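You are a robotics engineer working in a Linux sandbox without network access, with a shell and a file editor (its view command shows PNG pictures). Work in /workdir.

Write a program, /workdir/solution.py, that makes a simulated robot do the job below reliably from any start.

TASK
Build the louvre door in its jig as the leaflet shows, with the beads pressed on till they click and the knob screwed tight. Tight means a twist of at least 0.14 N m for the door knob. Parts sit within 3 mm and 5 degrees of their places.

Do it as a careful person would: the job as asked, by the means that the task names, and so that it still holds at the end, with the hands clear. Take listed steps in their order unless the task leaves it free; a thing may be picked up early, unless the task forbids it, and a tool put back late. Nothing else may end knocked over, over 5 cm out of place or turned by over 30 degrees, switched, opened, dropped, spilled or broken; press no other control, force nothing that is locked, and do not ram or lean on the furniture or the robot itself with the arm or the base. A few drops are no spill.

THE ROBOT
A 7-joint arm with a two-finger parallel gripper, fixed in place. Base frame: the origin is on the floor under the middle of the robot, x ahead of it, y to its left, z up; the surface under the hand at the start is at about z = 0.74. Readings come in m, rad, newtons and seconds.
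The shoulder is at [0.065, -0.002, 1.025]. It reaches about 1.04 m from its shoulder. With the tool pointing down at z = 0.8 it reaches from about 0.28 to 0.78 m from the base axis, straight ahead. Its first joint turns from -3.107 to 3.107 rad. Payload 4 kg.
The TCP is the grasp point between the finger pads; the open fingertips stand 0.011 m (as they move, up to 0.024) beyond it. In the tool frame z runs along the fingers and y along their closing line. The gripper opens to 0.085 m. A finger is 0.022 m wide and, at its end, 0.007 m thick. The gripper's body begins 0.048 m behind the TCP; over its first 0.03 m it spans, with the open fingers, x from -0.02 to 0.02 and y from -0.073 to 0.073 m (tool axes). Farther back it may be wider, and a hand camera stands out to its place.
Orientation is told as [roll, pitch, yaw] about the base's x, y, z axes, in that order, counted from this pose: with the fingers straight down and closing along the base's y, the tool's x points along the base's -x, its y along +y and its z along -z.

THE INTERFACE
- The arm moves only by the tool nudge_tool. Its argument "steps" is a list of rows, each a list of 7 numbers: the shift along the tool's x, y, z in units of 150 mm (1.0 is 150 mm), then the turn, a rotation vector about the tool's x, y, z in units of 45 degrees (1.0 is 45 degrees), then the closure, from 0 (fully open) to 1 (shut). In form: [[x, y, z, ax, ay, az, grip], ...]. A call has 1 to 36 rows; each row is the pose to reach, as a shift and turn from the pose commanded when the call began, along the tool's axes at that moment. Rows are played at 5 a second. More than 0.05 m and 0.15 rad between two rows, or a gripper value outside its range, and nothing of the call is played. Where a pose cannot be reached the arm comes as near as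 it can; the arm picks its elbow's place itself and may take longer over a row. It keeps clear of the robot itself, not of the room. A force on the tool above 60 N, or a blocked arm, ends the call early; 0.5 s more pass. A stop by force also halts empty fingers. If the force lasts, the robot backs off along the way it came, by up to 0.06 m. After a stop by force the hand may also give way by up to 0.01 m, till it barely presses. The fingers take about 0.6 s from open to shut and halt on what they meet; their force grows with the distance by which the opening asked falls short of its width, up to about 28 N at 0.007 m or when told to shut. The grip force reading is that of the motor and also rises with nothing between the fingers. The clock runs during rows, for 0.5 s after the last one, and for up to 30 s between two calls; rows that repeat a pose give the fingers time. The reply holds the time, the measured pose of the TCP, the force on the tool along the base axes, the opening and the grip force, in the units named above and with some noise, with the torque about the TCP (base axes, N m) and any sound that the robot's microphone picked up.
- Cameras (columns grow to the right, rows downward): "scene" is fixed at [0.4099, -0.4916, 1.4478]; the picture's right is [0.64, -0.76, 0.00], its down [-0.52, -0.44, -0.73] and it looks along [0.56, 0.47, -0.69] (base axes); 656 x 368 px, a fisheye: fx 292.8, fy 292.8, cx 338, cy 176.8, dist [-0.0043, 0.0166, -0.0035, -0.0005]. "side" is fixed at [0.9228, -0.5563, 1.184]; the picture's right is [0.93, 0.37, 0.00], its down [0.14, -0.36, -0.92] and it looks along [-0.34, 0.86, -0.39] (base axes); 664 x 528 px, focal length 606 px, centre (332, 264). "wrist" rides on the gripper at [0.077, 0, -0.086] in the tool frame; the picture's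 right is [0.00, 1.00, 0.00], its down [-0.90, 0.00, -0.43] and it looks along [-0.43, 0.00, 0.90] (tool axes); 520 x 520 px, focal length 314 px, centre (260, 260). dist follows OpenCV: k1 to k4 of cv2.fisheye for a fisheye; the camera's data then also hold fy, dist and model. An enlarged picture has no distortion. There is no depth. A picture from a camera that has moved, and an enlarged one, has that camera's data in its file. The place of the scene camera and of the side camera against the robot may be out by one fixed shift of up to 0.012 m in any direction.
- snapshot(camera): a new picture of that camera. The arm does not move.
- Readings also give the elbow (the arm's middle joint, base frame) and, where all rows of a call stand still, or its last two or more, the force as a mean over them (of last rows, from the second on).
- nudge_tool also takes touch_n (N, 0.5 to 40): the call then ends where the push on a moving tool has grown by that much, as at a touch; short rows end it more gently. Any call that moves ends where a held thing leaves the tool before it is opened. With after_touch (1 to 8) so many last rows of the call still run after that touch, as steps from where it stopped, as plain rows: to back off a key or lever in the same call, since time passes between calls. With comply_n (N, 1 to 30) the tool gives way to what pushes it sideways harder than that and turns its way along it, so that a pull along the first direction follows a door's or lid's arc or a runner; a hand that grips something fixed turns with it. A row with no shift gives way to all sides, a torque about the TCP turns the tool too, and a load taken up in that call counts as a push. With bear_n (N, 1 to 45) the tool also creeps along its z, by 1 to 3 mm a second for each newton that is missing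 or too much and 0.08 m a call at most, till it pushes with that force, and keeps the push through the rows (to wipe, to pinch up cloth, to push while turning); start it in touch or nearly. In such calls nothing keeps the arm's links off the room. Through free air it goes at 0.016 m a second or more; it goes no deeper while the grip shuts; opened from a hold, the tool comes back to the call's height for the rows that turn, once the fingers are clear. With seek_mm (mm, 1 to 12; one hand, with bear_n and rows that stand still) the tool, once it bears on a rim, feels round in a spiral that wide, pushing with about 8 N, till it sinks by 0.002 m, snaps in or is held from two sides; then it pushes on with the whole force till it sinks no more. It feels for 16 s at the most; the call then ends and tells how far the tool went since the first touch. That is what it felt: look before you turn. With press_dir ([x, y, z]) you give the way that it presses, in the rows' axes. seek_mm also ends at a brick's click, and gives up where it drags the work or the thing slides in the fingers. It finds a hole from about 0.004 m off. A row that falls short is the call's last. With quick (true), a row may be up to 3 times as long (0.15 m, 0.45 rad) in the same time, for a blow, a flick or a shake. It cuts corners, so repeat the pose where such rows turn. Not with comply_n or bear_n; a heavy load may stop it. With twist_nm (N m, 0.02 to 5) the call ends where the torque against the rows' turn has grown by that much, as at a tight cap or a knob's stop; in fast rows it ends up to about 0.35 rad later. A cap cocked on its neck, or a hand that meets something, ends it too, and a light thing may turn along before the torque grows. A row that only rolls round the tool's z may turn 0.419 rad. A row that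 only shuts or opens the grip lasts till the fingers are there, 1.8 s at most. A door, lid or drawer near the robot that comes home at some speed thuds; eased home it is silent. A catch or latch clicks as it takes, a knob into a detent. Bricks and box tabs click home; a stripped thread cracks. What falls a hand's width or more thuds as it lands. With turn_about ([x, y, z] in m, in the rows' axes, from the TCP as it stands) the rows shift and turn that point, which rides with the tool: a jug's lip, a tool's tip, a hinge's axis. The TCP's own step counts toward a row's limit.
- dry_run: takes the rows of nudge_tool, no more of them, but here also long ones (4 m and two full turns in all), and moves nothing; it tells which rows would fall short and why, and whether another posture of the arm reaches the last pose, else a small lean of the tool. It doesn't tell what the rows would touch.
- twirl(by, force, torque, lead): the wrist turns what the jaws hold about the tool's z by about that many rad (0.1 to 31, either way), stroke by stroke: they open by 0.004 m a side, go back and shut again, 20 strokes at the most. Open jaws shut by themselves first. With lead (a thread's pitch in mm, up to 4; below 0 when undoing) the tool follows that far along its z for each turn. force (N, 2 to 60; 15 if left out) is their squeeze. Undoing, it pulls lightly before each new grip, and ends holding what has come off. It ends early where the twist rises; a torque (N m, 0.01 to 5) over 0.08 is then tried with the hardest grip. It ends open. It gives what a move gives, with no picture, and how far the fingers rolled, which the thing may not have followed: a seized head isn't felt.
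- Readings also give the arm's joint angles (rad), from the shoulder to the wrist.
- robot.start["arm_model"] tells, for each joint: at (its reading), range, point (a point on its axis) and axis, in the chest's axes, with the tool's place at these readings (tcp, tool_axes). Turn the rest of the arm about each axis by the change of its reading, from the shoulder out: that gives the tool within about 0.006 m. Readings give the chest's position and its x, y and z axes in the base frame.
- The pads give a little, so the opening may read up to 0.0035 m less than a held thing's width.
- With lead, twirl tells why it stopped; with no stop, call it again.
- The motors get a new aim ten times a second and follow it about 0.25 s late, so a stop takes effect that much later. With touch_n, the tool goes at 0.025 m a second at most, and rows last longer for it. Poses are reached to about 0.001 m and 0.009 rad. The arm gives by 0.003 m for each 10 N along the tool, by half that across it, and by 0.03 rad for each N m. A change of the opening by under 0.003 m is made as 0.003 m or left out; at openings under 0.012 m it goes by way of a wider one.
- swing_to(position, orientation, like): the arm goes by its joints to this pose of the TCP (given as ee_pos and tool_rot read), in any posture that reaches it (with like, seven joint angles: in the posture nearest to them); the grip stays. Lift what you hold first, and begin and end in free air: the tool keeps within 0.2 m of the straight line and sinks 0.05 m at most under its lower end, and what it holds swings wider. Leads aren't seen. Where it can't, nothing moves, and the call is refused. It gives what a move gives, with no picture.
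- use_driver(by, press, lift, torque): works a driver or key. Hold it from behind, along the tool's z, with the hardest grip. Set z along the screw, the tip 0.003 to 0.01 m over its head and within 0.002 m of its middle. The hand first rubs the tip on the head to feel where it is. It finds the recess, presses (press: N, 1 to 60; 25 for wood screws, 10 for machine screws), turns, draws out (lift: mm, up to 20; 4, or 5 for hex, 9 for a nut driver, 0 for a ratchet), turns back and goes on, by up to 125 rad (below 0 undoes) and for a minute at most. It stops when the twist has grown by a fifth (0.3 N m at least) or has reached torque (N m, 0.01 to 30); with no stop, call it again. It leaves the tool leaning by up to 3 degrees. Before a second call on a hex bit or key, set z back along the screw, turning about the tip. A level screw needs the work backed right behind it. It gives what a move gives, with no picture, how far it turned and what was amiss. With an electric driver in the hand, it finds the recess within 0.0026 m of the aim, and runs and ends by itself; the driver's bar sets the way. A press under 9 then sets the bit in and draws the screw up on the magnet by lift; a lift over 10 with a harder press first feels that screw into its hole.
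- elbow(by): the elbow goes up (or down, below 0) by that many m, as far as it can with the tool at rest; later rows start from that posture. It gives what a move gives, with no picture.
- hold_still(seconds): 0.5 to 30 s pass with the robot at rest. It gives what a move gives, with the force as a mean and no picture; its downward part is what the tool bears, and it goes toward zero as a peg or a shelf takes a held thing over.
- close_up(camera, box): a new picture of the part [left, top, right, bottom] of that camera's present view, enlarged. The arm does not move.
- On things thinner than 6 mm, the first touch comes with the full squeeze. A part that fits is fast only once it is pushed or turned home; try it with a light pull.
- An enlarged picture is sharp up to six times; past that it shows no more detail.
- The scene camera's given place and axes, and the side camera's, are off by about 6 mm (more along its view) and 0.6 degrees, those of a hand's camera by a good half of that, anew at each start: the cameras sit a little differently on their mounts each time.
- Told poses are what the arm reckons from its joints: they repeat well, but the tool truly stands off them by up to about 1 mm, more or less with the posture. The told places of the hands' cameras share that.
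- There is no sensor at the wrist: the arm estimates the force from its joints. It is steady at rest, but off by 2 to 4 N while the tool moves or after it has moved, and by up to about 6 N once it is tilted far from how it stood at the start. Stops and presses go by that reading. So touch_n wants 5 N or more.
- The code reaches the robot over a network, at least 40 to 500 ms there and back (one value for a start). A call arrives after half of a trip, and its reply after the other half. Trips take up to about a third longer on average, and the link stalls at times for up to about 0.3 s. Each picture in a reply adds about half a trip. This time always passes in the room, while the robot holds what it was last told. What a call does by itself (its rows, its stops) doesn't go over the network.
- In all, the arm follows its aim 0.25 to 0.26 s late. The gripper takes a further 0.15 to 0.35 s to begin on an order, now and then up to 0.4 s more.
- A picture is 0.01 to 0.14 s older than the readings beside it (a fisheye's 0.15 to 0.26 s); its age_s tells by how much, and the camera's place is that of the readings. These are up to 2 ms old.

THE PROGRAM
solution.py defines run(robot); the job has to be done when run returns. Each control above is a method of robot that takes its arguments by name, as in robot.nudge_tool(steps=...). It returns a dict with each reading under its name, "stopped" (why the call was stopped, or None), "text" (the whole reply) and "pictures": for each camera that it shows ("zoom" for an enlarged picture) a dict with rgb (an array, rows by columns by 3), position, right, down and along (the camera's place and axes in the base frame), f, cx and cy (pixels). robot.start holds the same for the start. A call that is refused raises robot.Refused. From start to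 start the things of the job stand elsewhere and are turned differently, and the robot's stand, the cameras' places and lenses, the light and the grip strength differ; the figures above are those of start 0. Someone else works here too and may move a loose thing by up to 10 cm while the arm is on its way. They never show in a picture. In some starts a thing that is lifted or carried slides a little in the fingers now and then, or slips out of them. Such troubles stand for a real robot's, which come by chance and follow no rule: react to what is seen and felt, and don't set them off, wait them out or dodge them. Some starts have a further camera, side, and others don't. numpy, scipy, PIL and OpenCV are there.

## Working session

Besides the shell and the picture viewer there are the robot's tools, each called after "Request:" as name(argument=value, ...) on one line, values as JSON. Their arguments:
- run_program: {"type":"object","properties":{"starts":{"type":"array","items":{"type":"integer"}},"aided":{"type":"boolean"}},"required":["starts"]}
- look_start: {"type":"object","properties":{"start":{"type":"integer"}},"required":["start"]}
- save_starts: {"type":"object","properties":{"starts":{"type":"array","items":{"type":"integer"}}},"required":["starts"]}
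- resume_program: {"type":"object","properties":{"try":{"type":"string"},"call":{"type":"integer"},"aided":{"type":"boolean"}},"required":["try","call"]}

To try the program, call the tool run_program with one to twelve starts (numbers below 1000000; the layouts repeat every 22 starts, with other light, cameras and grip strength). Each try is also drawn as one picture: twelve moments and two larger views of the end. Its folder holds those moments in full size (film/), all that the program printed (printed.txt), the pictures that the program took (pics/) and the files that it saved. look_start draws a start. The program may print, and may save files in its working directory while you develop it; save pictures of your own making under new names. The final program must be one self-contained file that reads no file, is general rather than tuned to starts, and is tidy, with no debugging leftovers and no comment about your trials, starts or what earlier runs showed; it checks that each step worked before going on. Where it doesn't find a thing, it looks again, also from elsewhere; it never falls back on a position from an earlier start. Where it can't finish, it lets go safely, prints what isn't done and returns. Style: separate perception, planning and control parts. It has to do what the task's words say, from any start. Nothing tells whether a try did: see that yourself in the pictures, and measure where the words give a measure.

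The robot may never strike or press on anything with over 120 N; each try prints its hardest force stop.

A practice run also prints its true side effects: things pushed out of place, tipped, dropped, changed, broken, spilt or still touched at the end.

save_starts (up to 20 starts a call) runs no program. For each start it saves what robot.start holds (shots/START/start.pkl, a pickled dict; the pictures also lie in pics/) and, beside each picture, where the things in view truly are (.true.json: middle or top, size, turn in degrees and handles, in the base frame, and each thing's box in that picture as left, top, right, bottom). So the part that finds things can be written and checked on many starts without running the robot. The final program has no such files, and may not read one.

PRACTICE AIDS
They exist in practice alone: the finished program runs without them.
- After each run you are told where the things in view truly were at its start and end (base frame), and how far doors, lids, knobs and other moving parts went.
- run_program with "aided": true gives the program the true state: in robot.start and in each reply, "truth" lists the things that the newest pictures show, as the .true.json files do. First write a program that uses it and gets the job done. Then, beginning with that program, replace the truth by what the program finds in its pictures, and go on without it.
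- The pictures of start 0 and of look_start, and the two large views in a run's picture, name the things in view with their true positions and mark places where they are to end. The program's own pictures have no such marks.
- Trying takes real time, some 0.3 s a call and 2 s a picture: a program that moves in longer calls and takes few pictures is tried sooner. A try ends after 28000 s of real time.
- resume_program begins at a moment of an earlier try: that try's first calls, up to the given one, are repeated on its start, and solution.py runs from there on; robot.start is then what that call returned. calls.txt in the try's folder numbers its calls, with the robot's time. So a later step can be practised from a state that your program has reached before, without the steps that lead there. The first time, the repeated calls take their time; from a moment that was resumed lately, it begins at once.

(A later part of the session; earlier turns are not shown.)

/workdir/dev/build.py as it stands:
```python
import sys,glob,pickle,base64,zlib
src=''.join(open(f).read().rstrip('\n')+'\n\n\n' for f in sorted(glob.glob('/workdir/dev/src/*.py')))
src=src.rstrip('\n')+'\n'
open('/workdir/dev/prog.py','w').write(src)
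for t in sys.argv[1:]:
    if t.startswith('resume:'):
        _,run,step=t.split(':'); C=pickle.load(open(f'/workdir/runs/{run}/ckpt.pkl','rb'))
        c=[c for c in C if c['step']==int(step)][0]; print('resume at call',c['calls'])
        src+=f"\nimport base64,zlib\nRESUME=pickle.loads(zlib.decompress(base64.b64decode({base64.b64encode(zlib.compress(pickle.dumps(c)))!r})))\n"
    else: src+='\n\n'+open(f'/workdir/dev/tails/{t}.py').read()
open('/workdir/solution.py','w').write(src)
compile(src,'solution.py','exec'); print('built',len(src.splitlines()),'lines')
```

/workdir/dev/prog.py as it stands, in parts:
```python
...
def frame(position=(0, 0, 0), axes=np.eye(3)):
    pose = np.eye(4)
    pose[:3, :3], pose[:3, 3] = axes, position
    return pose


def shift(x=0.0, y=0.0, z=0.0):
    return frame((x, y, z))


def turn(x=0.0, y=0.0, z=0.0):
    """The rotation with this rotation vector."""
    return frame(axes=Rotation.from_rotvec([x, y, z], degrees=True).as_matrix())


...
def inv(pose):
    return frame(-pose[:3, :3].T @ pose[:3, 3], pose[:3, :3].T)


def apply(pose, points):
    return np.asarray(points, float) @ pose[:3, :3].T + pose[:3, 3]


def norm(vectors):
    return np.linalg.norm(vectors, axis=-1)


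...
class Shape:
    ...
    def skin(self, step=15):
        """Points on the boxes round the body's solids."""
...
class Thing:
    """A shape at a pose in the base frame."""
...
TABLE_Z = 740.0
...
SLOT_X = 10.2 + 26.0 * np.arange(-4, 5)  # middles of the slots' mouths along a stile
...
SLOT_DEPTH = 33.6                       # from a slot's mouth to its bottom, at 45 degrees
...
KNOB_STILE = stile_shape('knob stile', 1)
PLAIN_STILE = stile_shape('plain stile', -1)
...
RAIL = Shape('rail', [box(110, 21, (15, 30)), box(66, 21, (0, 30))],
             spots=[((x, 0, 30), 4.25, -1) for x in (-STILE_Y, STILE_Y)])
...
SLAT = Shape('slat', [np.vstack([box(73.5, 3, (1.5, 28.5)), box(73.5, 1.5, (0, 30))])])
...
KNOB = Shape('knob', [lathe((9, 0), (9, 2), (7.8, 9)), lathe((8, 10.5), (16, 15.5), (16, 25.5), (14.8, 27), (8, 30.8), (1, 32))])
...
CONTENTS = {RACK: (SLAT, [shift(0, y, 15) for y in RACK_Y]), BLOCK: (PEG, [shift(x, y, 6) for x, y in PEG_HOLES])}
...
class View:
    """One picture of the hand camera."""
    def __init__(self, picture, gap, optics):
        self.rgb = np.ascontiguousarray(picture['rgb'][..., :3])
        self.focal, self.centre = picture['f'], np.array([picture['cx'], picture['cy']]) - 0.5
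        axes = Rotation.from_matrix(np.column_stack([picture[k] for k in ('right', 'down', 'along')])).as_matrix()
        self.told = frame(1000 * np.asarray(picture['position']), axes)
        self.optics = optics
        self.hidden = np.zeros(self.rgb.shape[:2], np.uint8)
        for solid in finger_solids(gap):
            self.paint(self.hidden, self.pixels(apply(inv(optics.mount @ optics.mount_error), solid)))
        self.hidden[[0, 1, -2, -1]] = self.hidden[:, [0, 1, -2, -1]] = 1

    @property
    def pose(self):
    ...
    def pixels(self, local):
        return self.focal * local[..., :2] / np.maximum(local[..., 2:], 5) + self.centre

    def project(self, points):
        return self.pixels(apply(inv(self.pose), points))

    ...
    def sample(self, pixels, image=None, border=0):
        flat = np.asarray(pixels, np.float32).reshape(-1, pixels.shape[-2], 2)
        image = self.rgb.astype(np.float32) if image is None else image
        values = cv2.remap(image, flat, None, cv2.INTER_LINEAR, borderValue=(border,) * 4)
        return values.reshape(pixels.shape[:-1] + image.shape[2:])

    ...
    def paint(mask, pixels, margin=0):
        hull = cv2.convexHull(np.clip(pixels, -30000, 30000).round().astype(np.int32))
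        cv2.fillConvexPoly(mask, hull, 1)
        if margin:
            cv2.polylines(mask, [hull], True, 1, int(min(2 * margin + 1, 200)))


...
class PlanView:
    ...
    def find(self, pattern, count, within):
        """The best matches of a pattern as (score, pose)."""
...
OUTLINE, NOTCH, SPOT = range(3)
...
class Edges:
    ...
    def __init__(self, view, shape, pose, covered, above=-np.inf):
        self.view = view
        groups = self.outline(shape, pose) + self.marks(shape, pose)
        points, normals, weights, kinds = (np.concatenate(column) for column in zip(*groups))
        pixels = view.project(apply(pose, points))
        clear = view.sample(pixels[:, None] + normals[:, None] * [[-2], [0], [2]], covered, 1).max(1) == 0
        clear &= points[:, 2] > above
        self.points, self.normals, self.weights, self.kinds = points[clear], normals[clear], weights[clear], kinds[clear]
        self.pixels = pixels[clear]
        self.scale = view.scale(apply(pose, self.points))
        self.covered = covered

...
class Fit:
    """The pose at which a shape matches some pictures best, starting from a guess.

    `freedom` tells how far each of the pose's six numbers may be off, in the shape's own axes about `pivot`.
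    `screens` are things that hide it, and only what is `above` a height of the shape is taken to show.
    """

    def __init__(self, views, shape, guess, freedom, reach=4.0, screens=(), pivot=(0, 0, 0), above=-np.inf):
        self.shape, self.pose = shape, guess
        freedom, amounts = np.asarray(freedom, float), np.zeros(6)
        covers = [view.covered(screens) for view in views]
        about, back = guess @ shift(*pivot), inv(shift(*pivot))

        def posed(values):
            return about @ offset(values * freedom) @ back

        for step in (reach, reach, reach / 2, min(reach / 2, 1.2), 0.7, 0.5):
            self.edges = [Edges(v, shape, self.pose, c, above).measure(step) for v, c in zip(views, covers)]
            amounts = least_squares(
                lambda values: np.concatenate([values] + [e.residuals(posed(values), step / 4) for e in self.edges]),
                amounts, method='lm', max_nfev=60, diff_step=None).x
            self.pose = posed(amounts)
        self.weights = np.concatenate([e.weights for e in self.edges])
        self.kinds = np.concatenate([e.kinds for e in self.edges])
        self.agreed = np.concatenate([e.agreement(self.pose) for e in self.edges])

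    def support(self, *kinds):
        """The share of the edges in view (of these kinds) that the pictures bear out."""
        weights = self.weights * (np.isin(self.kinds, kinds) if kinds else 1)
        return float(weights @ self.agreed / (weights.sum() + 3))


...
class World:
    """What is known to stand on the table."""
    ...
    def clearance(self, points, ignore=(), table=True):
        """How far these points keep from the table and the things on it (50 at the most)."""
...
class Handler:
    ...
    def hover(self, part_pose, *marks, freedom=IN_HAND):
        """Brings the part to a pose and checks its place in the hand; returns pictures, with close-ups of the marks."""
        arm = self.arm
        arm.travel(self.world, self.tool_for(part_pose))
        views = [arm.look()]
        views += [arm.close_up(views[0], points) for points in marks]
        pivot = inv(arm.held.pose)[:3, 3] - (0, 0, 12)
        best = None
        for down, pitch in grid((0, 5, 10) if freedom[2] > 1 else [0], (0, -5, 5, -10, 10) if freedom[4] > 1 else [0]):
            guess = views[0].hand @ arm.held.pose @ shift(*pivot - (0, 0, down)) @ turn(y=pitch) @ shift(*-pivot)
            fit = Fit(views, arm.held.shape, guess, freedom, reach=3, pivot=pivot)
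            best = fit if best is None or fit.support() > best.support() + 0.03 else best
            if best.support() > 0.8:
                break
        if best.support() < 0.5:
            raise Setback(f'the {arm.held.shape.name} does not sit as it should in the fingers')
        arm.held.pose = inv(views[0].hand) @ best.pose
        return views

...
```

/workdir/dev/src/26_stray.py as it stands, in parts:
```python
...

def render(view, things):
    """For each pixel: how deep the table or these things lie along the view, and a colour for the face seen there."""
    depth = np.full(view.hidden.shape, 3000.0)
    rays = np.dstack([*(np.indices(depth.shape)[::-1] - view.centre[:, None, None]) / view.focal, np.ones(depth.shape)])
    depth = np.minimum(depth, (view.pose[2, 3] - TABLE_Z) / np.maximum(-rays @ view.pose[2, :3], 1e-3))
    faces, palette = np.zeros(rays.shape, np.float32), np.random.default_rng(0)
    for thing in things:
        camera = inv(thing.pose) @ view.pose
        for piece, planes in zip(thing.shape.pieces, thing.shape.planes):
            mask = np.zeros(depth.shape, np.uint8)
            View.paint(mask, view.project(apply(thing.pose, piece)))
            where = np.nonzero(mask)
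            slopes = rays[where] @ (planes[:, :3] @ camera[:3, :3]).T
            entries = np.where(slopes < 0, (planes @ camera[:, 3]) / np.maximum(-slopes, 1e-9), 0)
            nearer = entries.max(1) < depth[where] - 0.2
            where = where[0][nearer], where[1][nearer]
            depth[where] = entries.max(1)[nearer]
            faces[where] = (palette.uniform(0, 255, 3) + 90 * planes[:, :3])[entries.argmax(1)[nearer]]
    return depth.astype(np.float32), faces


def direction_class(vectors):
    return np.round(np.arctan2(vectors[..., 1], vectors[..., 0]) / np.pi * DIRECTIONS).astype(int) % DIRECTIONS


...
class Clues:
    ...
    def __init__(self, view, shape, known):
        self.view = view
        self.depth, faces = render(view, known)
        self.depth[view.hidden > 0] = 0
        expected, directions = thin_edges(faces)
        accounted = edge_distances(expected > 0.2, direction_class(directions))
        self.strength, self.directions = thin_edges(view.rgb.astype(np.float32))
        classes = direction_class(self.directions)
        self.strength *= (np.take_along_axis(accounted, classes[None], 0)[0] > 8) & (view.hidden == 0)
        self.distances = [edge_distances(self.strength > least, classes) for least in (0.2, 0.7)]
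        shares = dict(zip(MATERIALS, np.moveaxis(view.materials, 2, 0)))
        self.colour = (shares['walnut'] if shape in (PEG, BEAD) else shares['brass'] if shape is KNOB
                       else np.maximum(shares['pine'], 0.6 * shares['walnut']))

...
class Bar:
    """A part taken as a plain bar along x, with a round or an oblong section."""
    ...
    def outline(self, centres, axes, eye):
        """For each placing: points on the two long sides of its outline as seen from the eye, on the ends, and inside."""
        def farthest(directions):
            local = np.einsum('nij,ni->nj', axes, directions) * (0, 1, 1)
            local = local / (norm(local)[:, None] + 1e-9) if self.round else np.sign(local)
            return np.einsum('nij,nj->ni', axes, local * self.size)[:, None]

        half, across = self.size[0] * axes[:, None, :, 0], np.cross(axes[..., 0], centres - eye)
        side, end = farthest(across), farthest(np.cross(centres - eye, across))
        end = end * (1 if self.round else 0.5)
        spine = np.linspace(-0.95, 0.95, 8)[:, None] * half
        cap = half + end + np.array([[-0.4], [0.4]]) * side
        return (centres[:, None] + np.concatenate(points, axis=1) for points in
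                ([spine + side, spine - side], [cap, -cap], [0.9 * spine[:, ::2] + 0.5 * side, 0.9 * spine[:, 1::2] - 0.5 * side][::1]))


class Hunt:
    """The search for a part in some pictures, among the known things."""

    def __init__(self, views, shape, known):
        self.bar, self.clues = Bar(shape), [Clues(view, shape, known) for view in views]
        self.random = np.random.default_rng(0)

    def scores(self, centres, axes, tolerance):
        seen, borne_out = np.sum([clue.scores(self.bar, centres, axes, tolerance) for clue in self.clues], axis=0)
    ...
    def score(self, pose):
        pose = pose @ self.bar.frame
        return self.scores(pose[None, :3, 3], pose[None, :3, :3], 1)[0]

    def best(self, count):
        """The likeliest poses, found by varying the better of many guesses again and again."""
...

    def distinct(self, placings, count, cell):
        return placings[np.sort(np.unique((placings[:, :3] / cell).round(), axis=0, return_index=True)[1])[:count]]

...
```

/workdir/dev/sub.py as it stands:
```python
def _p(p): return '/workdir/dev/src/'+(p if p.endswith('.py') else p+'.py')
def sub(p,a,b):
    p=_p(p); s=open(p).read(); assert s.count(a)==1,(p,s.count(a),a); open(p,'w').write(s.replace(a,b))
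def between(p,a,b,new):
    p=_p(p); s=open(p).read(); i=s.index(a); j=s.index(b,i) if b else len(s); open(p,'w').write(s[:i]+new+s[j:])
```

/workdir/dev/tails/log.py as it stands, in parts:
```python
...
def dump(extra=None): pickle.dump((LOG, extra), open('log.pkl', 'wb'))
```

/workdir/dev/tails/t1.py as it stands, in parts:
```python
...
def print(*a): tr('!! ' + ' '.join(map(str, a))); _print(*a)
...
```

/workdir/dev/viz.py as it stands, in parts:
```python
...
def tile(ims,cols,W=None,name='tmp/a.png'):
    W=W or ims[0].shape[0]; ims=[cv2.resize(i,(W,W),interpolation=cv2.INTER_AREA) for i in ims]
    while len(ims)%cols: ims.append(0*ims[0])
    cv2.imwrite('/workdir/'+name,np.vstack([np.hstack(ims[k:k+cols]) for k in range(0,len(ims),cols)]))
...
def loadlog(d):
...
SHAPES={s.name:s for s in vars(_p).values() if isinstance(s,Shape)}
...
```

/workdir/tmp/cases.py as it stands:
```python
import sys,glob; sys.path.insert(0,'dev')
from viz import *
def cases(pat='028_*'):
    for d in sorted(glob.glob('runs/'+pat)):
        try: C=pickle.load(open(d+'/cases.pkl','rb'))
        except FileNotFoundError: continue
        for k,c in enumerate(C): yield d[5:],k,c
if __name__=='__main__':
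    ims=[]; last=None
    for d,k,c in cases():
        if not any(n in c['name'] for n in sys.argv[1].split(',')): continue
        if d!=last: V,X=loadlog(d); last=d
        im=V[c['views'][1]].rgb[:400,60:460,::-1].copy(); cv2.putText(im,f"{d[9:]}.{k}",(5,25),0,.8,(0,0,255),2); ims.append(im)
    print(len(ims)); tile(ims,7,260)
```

View /workdir/tmp/a.png

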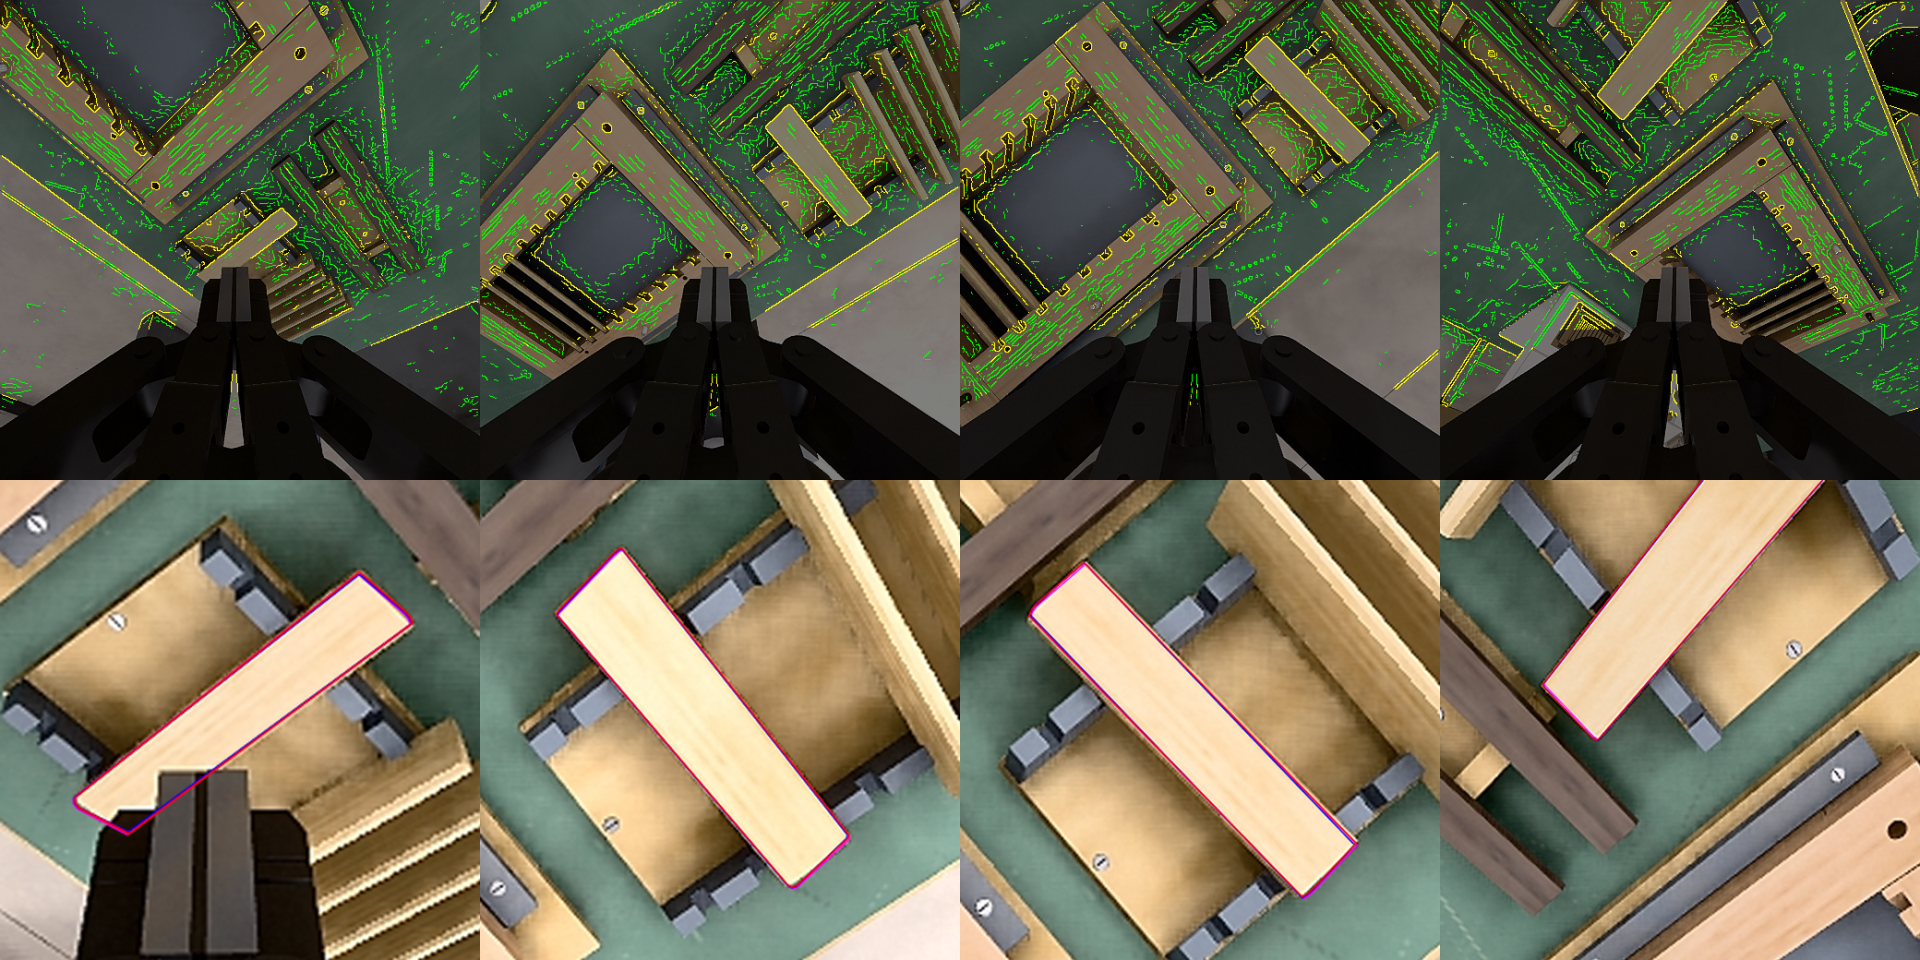

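```bash
cd /workdir; python3 - <<'E'
import sys; sys.path.insert(0,'dev')
from sub import *
sub('20_perception',"        self.hidden[[0, 1, -2, -1]] = self.hidden[:, [0, 1, -2, -1]] = 1\n","        self.hidden[[0, 1, -2, -1]] = self.hidden[:, [0, 1, -2, -1]] = 1\n        self.depth = np.full(self.hidden.shape, 3000, np.float32)       # how far each pixel can see at the most\n")
sub('22_fit',"        clear &= points[:, 2] > above\n","        clear &= apply(inv(view.pose) @ pose, points)[:, 2] < view.sample(pixels[None], view.depth)[0] + 3\n        clear &= points[:, 2] > above\n")
sub('22_fit','''    `freedom` tells how far each of the pose's six numbers may be off, in the shape's own axes about `pivot`.''','''    `freedom` tells how far each of the pose's six numbers may be off, in the frame `pivot` of the shape.''')
sub('22_fit',"pivot=(0, 0, 0), above","pivot=np.eye(4), above")
sub('22_fit',"about, back = guess @ shift(*pivot), inv(shift(*pivot))","about, back = guess @ pivot, inv(pivot)")
between('26_stray','def render(','def direction_class','''def render(view, things):
    """For each pixel: how deep the table or these things lie along the view, and a colour for the face seen there."""
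    rays = np.dstack([*(np.indices(view.hidden.shape)[::-1] - view.centre[:, None, None]) / view.focal, np.ones(view.hidden.shape)])
    depth = np.minimum(view.depth, (view.pose[2, 3] - TABLE_Z) / np.maximum(-rays @ view.pose[2, :3], 1e-3))
    faces, palette = np.zeros(rays.shape, np.float32), np.random.default_rng(0)
    for thing in things:
        camera = inv(thing.pose) @ view.pose
        for piece, planes in zip(thing.shape.pieces, thing.shape.planes):
            mask = np.zeros(depth.shape, np.uint8)
            View.paint(mask, view.project(apply(thing.pose, piece)))
            where = np.nonzero(mask)
            slopes = rays[where] @ (planes[:, :3] @ camera[:3, :3]).T
            entries = np.where(slopes < 0, (planes @ camera[:, 3]) / np.maximum(-slopes, 1e-9), 0)
            nearer = entries.max(1) < depth[where] - 0.2
            where = where[0][nearer], where[1][nearer]
            depth[where] = entries.max(1)[nearer]
            faces[where] = (palette.uniform(0, 255, 3) + 90 * planes[:, :3])[entries.argmax(1)[nearer]]
    return np.float32(depth * (view.hidden == 0)), faces


''')
sub('26_stray','''        self.depth, faces = render(view, known)
        self.depth[view.hidden > 0] = 0
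''','''        view.depth, faces = render(view, known)
''')
s=open('dev/src/26_stray.py').read().replace('self.depth','self.view.depth').replace('(0.2, 0.7)','(0.3, 0.8)').replace('side][::1]))','side]))')
s=s.replace('''    def distinct(self''','''    def find(self, places):
        """The best (merit, fit); `places` are poses in slots and holes, where the part may have slid."""
        poses = self.best(4) + sorted(places, key=self.score)[-2:]
        poses = [pose for pose in poses if self.score(pose) > 0.6 * max(map(self.score, poses))]
        views, middle = [clue.view for clue in self.clues], self.bar.frame
        swing = np.degrees(2.5 / self.bar.size[0])
        freedom = (2, 2, 2, 0.01 if self.bar.round else 8, 25 if self.shape is KNOB else swing, 25 if self.shape is KNOB else swing)
        fits = [Fit(views, self.shape, pose @ middle @ flip @ inv(middle), freedom, 3, pivot=middle)
                for pose in poses for flip in FLIPS.get(self.shape, [turn()])]
        return max(((self.merit(fit), fit) for fit in fits), key=lambda pair: pair[0], default=(0, None))

    def merit(self, fit):
        return self.score(fit.pose) + fit.support() + 0.3 * fit.support(NOTCH, SPOT)

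    def distinct(self''').replace("self.bar, self.clues = Bar(shape),","self.shape, self.bar, self.clues = shape, Bar(shape),")
s=s.replace('''class Hunt:''','''HALF_TURNS = [turn(), turn(x=180), turn(z=180), turn(y=180)]
FLIPS = {KNOB_STILE: HALF_TURNS, PLAIN_STILE: HALF_TURNS, RAIL: HALF_TURNS[:2],
         KNOB: [turn(), turn(z=180), *(turn(x=spin) @ turn(z=tilt) for spin in range(0, 360, 90) for tilt in (60, 120))]}


class Hunt:''')
open('dev/src/26_stray.py','w').write(s)
sub('52_handler',"fit = Fit(views, arm.held.shape, guess, freedom, reach=3, pivot=pivot)","fit = Fit(views, arm.held.shape, guess, freedom, reach=3, pivot=shift(*pivot))")
E
python3 dev/build.py
cat > tmp/h2.py <<'E'
import sys,glob,time; sys.path.insert(0,'dev'); sys.path.insert(0,'tmp')
from viz import *
from cases import cases
from multiprocessing import Pool
def one(d):
    out=[]; V,X=loadlog(d); extra=[]; J=X['J']
    for _,k,c in cases(d):
        known=[Thing(SHAPES[n],p) for n,p in c['things']]+extra; S=SHAPES[c['name']]
        places=[]
        if S is SLAT: places=[J@shift(x,0,30)@turn(y=45)@turn(z=90)@shift(z=-SLOT_DEPTH) for x in SLOT_X]
        for t in known:
            if t.shape in CONTENTS and CONTENTS[t.shape][0] is S: places+=[t.pose@p for p in CONTENTS[t.shape][1]]
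        t=time.time(); H=Hunt([V[i] for i in c['views']],S,known); m,f=H.find(places); t=time.time()-t
        w=World(); w.things=known
        pen=w.clearance(apply(f.pose,S.skin(5))) if f else 0
        print(f"{d[9:]}.{k} {S.name} m={m:.2f} sc={H.score(f.pose):.2f} sup={f.support():.2f} n={f.weights.sum():.0f} pen={pen:.1f} at={apply(inv(J)@f.pose,H.bar.frame[:3,3]).round()} up={f.pose[2,:3].round(2)} off={norm((apply(f.pose,H.bar.frame[:3,3])-c['at'])[:2]):.0f} t={t:.0f}",flush=True)
        out.append((d,k,S.name,m,f.pose,[(t.shape.name,t.pose) for t in known]))
        if m>1.0: extra.append(Thing(S,f.pose))
    return out
if __name__=='__main__':
    D=sorted({d for d,_,_ in cases()})
    with Pool(2) as p: R=sum(p.map(one,D,1),[])
    pickle.dump(R,open('tmp/h2.pkl','wb'))
E
OMP_NUM_THREADS=1 timeout 570 python3 tmp/h2.py | sort -k2,2 -s | sed -E 's/ +/ /g; s/\. / /g; s/\.\]/]/g'
```

```text
built 1825 lines
0.6 bead m=1.39 sc=0.49 sup=0.90 n=279 pen=-0.9 at=[213 78 33] up=[0.12 0.53 0.84] off=129 t=3
1.6 bead m=1.47 sc=0.54 sup=0.93 n=291 pen=-2.8 at=[158 88 37] up=[-0.09 -0.45 0.89] off=140 t=3
0.7 bead m=1.39 sc=0.52 sup=0.87 n=319 pen=-3.0 at=[-18 -14 48] up=[-0.1 0.47 0.88] off=81 t=3
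10.7 bead m=1.09 sc=0.34 sup=0.75 n=286 pen=-1.4 at=[214 76 32] up=[ 0.12 -0.51 0.85] off=130 t=3
18.2 bead m=1.42 sc=0.54 sup=0.89 n=326 pen=-1.4 at=[342 30 8] up=[-0 0.45 0.89] off=18 t=3
18.3 bead m=1.46 sc=0.58 sup=0.88 n=318 pen=0.6 at=[532 -36 1] up=[0 0.83 0.56] off=88 t=3
15.7 bead m=1.29 sc=0.45 sup=0.84 n=314 pen=-0.8 at=[ 99 103 37] up=[-0.05 -0.15 0.99] off=99 t=4
15.8 bead m=1.37 sc=0.47 sup=0.90 n=353 pen=-2.9 at=[137 4 46] up=[0.3 0.07 0.95] off=124 t=4
21.5 bead m=1.34 sc=0.48 sup=0.86 n=263 pen=-2.9 at=[227 59 36] up=[-0.16 0.79 0.59] off=147 t=4
21.6 bead m=1.43 sc=0.47 sup=0.96 n=211 pen=-1.7 at=[351 51 4] up=[0 0.07 1 ] off=141 t=4
3.5 bead m=1.30 sc=0.49 sup=0.81 n=256 pen=-0.7 at=[297 63 25] up=[-0.07 0.44 0.89] off=178 t=4
9.5 bead m=1.39 sc=0.50 sup=0.89 n=288 pen=-2.5 at=[247 92 22] up=[0.19 0.43 0.88] off=124 t=3
9.6 bead m=1.56 sc=0.62 sup=0.94 n=302 pen=0.9 at=[278 207 1] up=[-0.01 0.81 0.58] off=10 t=3
8.7 bead m=1.50 sc=0.58 sup=0.92 n=313 pen=-0.8 at=[282 59 26] up=[0.13 0.68 0.73] off=135 t=4
1.0 knob stile m=1.73 sc=0.47 sup=0.97 n=752 pen=0.2 at=[-245 1 3] up=[ 0 -0.01 1 ] off=4 t=6
10.0 knob stile m=1.50 sc=0.43 sup=0.83 n=780 pen=1.1 at=[-248 -18 4] up=[-0 -0.01 1 ] off=3 t=6
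0.8 knob m=0.47 sc=0.00 sup=0.47 n=30 pen=-29.8 at=[-346 140 -22] up=[-0.17 -0.47 -0.86] off=101 t=11
18.4 knob m=0.69 sc=0.02 sup=0.68 n=26 pen=-28.7 at=[-144 255 31] up=[-0.11 0.51 0.85] off=109 t=12
2.0 knob stile m=1.72 sc=0.51 sup=0.92 n=740 pen=-0.5 at=[-158 -9 25] up=[-0 -0.01 1 ] off=83 t=6
15.9 knob m=0.77 sc=0.12 sup=0.65 n=18 pen=-32.0 at=[ 11 252 36] up=[-0.95 -0.04 -0.3 ] off=139 t=13
21.7 knob m=0.92 sc=0.27 sup=0.65 n=50 pen=-30.8 at=[-70 270 35] up=[-0.97 0.06 -0.23] off=102 t=14
3.6 knob m=0.54 sc=0.13 sup=0.41 n=105 pen=-2.8 at=[-47 33 21] up=[ 0.2 -0.98 -0.09] off=100 t=17
8.8 knob m=0.67 sc=0.07 sup=0.60 n=22 pen=-27.7 at=[-154 191 -17] up=[ 0.52 -0.31 -0.8 ] off=145 t=13
9.7 knob m=0.84 sc=0.04 sup=0.80 n=102 pen=-0.2 at=[-54 69 52] up=[ 0.12 -0.08 0.99] off=128 t=15
0.0 peg m=1.18 sc=0.37 sup=0.80 n=84 pen=-2.5 at=[-239 113 -8] up=[-0.59 0.81 -0.02] off=77 t=4
0.1 peg m=1.15 sc=0.36 sup=0.79 n=14 pen=2.7 at=[-89 261 25] up=[-0.88 -0.43 -0.18] off=240 t=4
1.1 peg m=0.39 sc=0.39 sup=0.01 n=1 pen=-6.4 at=[-730 -59 -9] up=[-0 0.95 -0.3 ] off=343 t=3
0.2 peg m=1.15 sc=0.44 sup=0.71 n=45 pen=-6.4 at=[-134 266 11] up=[ 0.03 0.95 -0.3 ] off=172 t=3
1.2 peg m=1.38 sc=0.41 sup=0.97 n=86 pen=-1.1 at=[-374 50 -9] up=[-0.99 0.13 -0.01] off=105 t=3
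10.1 peg m=0.88 sc=0.18 sup=0.70 n=21 pen=-10.6 at=[-155 245 9] up=[-0.91 0.23 -0.33] off=164 t=3
10.2 peg m=0.92 sc=0.26 sup=0.66 n=20 pen=-10.3 at=[-101 243 1] up=[-0.99 -0.11 -0.13] off=148 t=3
10.3 peg m=1.12 sc=0.43 sup=0.69 n=57 pen=-7.6 at=[-120 248 18] up=[-0.86 0.37 -0.35] off=79 t=3
15.0 peg m=1.48 sc=0.54 sup=0.93 n=84 pen=-0.8 at=[-237 86 -8] up=[-0.09 1 0.01] off=90 t=3
15.1 peg m=0.63 sc=0.43 sup=0.21 n=1 pen=9.4 at=[-721 -62 8] up=[ 0.9 -0.35 -0.28] off=335 t=3
15.2 peg m=1.41 sc=0.52 sup=0.89 n=43 pen=-7.1 at=[-93 233 15] up=[-0.83 0.44 0.34] off=57 t=3
21.0 peg m=1.36 sc=0.45 sup=0.92 n=83 pen=-1.8 at=[-281 143 -9] up=[ 0.2 0.98 -0.01] off=92 t=4
21.1 peg m=1.43 sc=0.49 sup=0.94 n=80 pen=-1.5 at=[-134 194 -8] up=[-0.95 0.3 0.01] off=91 t=4
3.1 peg m=1.54 sc=0.59 sup=0.95 n=83 pen=-0.7 at=[-232 109 -8] up=[ 0.13 0.99 -0.02] off=74 t=4
8.0 peg m=1.27 sc=0.42 sup=0.85 n=33 pen=-8.4 at=[-115 249 18] up=[-0.61 0.74 -0.29] off=165 t=4
9.0 peg m=0.87 sc=0.30 sup=0.57 n=19 pen=-4.9 at=[-173 -284 4] up=[-0.4 -0.2 -0.89] off=198 t=4
8.1 peg m=0.76 sc=0.20 sup=0.56 n=8 pen=-0.2 at=[-10 278 118] up=[0.64 0.66 0.39] off=209 t=4
8.2 peg m=1.24 sc=0.43 sup=0.81 n=36 pen=-9.2 at=[-153 247 10] up=[-0.66 0.67 -0.34] off=85 t=4
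13.0 plain stile m=1.69 sc=0.46 sup=0.94 n=757 pen=-0.2 at=[-298 22 3] up=[-0 0 1] off=85 t=5
2.1 plain stile m=1.71 sc=0.46 sup=0.96 n=664 pen=-13.6 at=[-69 92 31] up=[ 0.03 -0.1 0.99] off=68 t=6
13.1 rail m=1.36 sc=0.51 sup=0.86 n=301 pen=-11.1 at=[-453 -9 4] up=[ 0.02 -0.95 -0.32] off=140 t=4
13.2 rail m=1.74 sc=0.47 sup=0.98 n=504 pen=-3.9 at=[311 40 20] up=[-0.06 -0.33 0.94] off=115 t=4
2.2 rail m=1.26 sc=0.53 sup=0.73 n=382 pen=-0.1 at=[-66 -22 25] up=[-0.03 -0.16 -0.99] off=88 t=5
2.3 rail m=1.35 sc=0.48 sup=0.88 n=180 pen=-15.0 at=[-53 76 24] up=[-0.06 0.1 0.99] off=42 t=4
3.0 rail m=1.33 sc=0.36 sup=0.97 n=387 pen=-1.1 at=[-579 21 8] up=[ 0 -1 0.01] off=119 t=4
6.0 rail m=1.19 sc=0.40 sup=0.79 n=365 pen=-6.6 at=[-143 0 21] up=[-0 0.78 -0.63] off=6 t=5
6.1 rail m=1.41 sc=0.53 sup=0.87 n=268 pen=-12.2 at=[436 192 -2] up=[ 0 -0.99 -0.13] off=4 t=5
0.3 slat m=1.43 sc=0.49 sup=0.94 n=209 pen=-4.1 at=[239 -94 18] up=[-0 0.18 0.98] off=118 t=3
1.3 slat m=1.28 sc=0.35 sup=0.93 n=117 pen=-10.4 at=[165 -24 20] up=[-0 0.97 0.23] off=30 t=4
0.4 slat m=1.25 sc=0.40 sup=0.85 n=168 pen=-8.4 at=[-3 -1 17] up=[0 0.72 0.7 ] off=8 t=3
1.4 slat m=1.50 sc=0.52 sup=0.98 n=210 pen=-8.9 at=[-81 1 15] up=[0.02 0.72 0.69] off=83 t=3
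0.5 slat m=1.37 sc=0.40 sup=0.97 n=248 pen=0.1 at=[ 94 -15 22] up=[-0.22 0.98 -0.01] off=43 t=3
1.5 slat m=1.33 sc=0.43 sup=0.90 n=108 pen=-0.3 at=[-35 -9 8] up=[-0.02 0.99 -0.11] off=297 t=3
10.4 slat m=1.57 sc=0.60 sup=0.97 n=254 pen=-0.5 at=[ 9 -9 6] up=[-0 1 0.05] off=88 t=3
10.5 slat m=1.54 sc=0.57 sup=0.97 n=253 pen=-1.2 at=[ 48 -18 9] up=[-0 0.96 0.27] off=74 t=3
10.6 slat m=1.39 sc=0.42 sup=0.96 n=199 pen=-1.0 at=[305 -12 13] up=[-0.05 1 -0.02] off=140 t=3
18.0 slat m=1.34 sc=0.54 sup=0.80 n=209 pen=-12.0 at=[ 71 -186 -2] up=[-0.25 0.97 -0.06] off=72 t=3
18.1 slat m=1.33 sc=0.43 sup=0.90 n=146 pen=-4.1 at=[269 -96 17] up=[0 0.16 0.99] off=155 t=3
15.3 slat m=1.10 sc=0.34 sup=0.75 n=181 pen=-7.5 at=[161 2 25] up=[-0 -0.64 0.77] off=14 t=3
15.4 slat m=1.55 sc=0.60 sup=0.96 n=260 pen=-0.3 at=[127 2 34] up=[ 0.01 1 -0.03] off=20 t=4
15.5 slat m=1.43 sc=0.46 sup=0.97 n=216 pen=-1.0 at=[207 -6 -2] up=[0 0.85 0.53] off=27 t=3
15.6 slat m=1.33 sc=0.39 sup=0.94 n=258 pen=-3.0 at=[143 -13 38] up=[-0.01 0.91 -0.42] off=15 t=3
21.2 slat m=1.60 sc=0.62 sup=0.98 n=212 pen=-1.9 at=[280 -81 15] up=[ 0.01 1 -0.06] off=111 t=4
21.3 slat m=1.44 sc=0.50 sup=0.94 n=217 pen=-3.1 at=[294 -44 18] up=[-0.01 0.91 0.41] off=109 t=4
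3.2 slat m=1.40 sc=0.49 sup=0.91 n=221 pen=-1.7 at=[207 -80 -2] up=[-0 0.8 0.61] off=57 t=4
21.4 slat m=1.36 sc=0.50 sup=0.86 n=254 pen=-1.1 at=[146 1 44] up=[ 0.01 -0.01 1 ] off=2 t=4
3.3 slat m=1.37 sc=0.46 sup=0.91 n=99 pen=-6.4 at=[143 -4 -2] up=[ 0 -0.01 1 ] off=6 t=4
3.4 slat m=1.50 sc=0.60 sup=0.90 n=246 pen=-3.3 at=[164 -5 17] up=[-0 0.99 -0.16] off=18 t=4
9.1 slat m=1.39 sc=0.45 sup=0.94 n=205 pen=-1.5 at=[212 -31 -0] up=[-0 0.72 -0.7 ] off=72 t=3
9.2 slat m=0.94 sc=0.01 sup=0.93 n=90 pen=-13.8 at=[ 71 -101 18] up=[0.01 0.52 0.86] off=127 t=3
8.3 slat m=1.03 sc=0.09 sup=0.94 n=101 pen=-29.1 at=[ 20 -218 -25] up=[0.01 0.29 0.96] off=32 t=3
9.3 slat m=1.23 sc=0.39 sup=0.84 n=164 pen=-7.8 at=[-3 -0 16] up=[0.01 0.72 0.69] off=1 t=4
8.4 slat m=1.41 sc=0.43 sup=0.98 n=194 pen=-8.9 at=[-80 -1 17] up=[ 0 -0.7 0.72] off=8 t=3
9.4 slat m=1.56 sc=0.59 sup=0.96 n=244 pen=0.2 at=[ 78 -11 22] up=[-0.21 0.98 0 ] off=27 t=3
8.5 slat m=1.34 sc=0.38 sup=0.96 n=226 pen=-1.4 at=[207 -24 -2] up=[ 0 0.81 -0.59] off=64 t=3
8.6 slat m=1.53 sc=0.56 sup=0.97 n=214 pen=-1.3 at=[306 -50 15] up=[ 0.22 0.97 -0.05] off=122 t=3
```

```bash
cd /workdir; python3 - <<'E'
import sys; sys.path.insert(0,'dev'); sys.path.insert(0,'tmp')
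from viz import *
from cases import cases
ims=[]
for d,k,c in cases():
    if c['name']!='knob' or d[9:] in('15',): continue
    V,X=loadlog(d)
    v=V[c['views'][1]] ; im=v.rgb[...,::-1].copy(); cv2.putText(im,f"{d[9:]}.{k}",(5,25),0,.8,(0,0,255),2)
    ims.append(im); m=v.materials; ims.append(np.uint8(255*np.dstack([m[...,1],m[...,4],m[...,4]])))
tile(ims,6,300)
E
```

```text
(no output)
```

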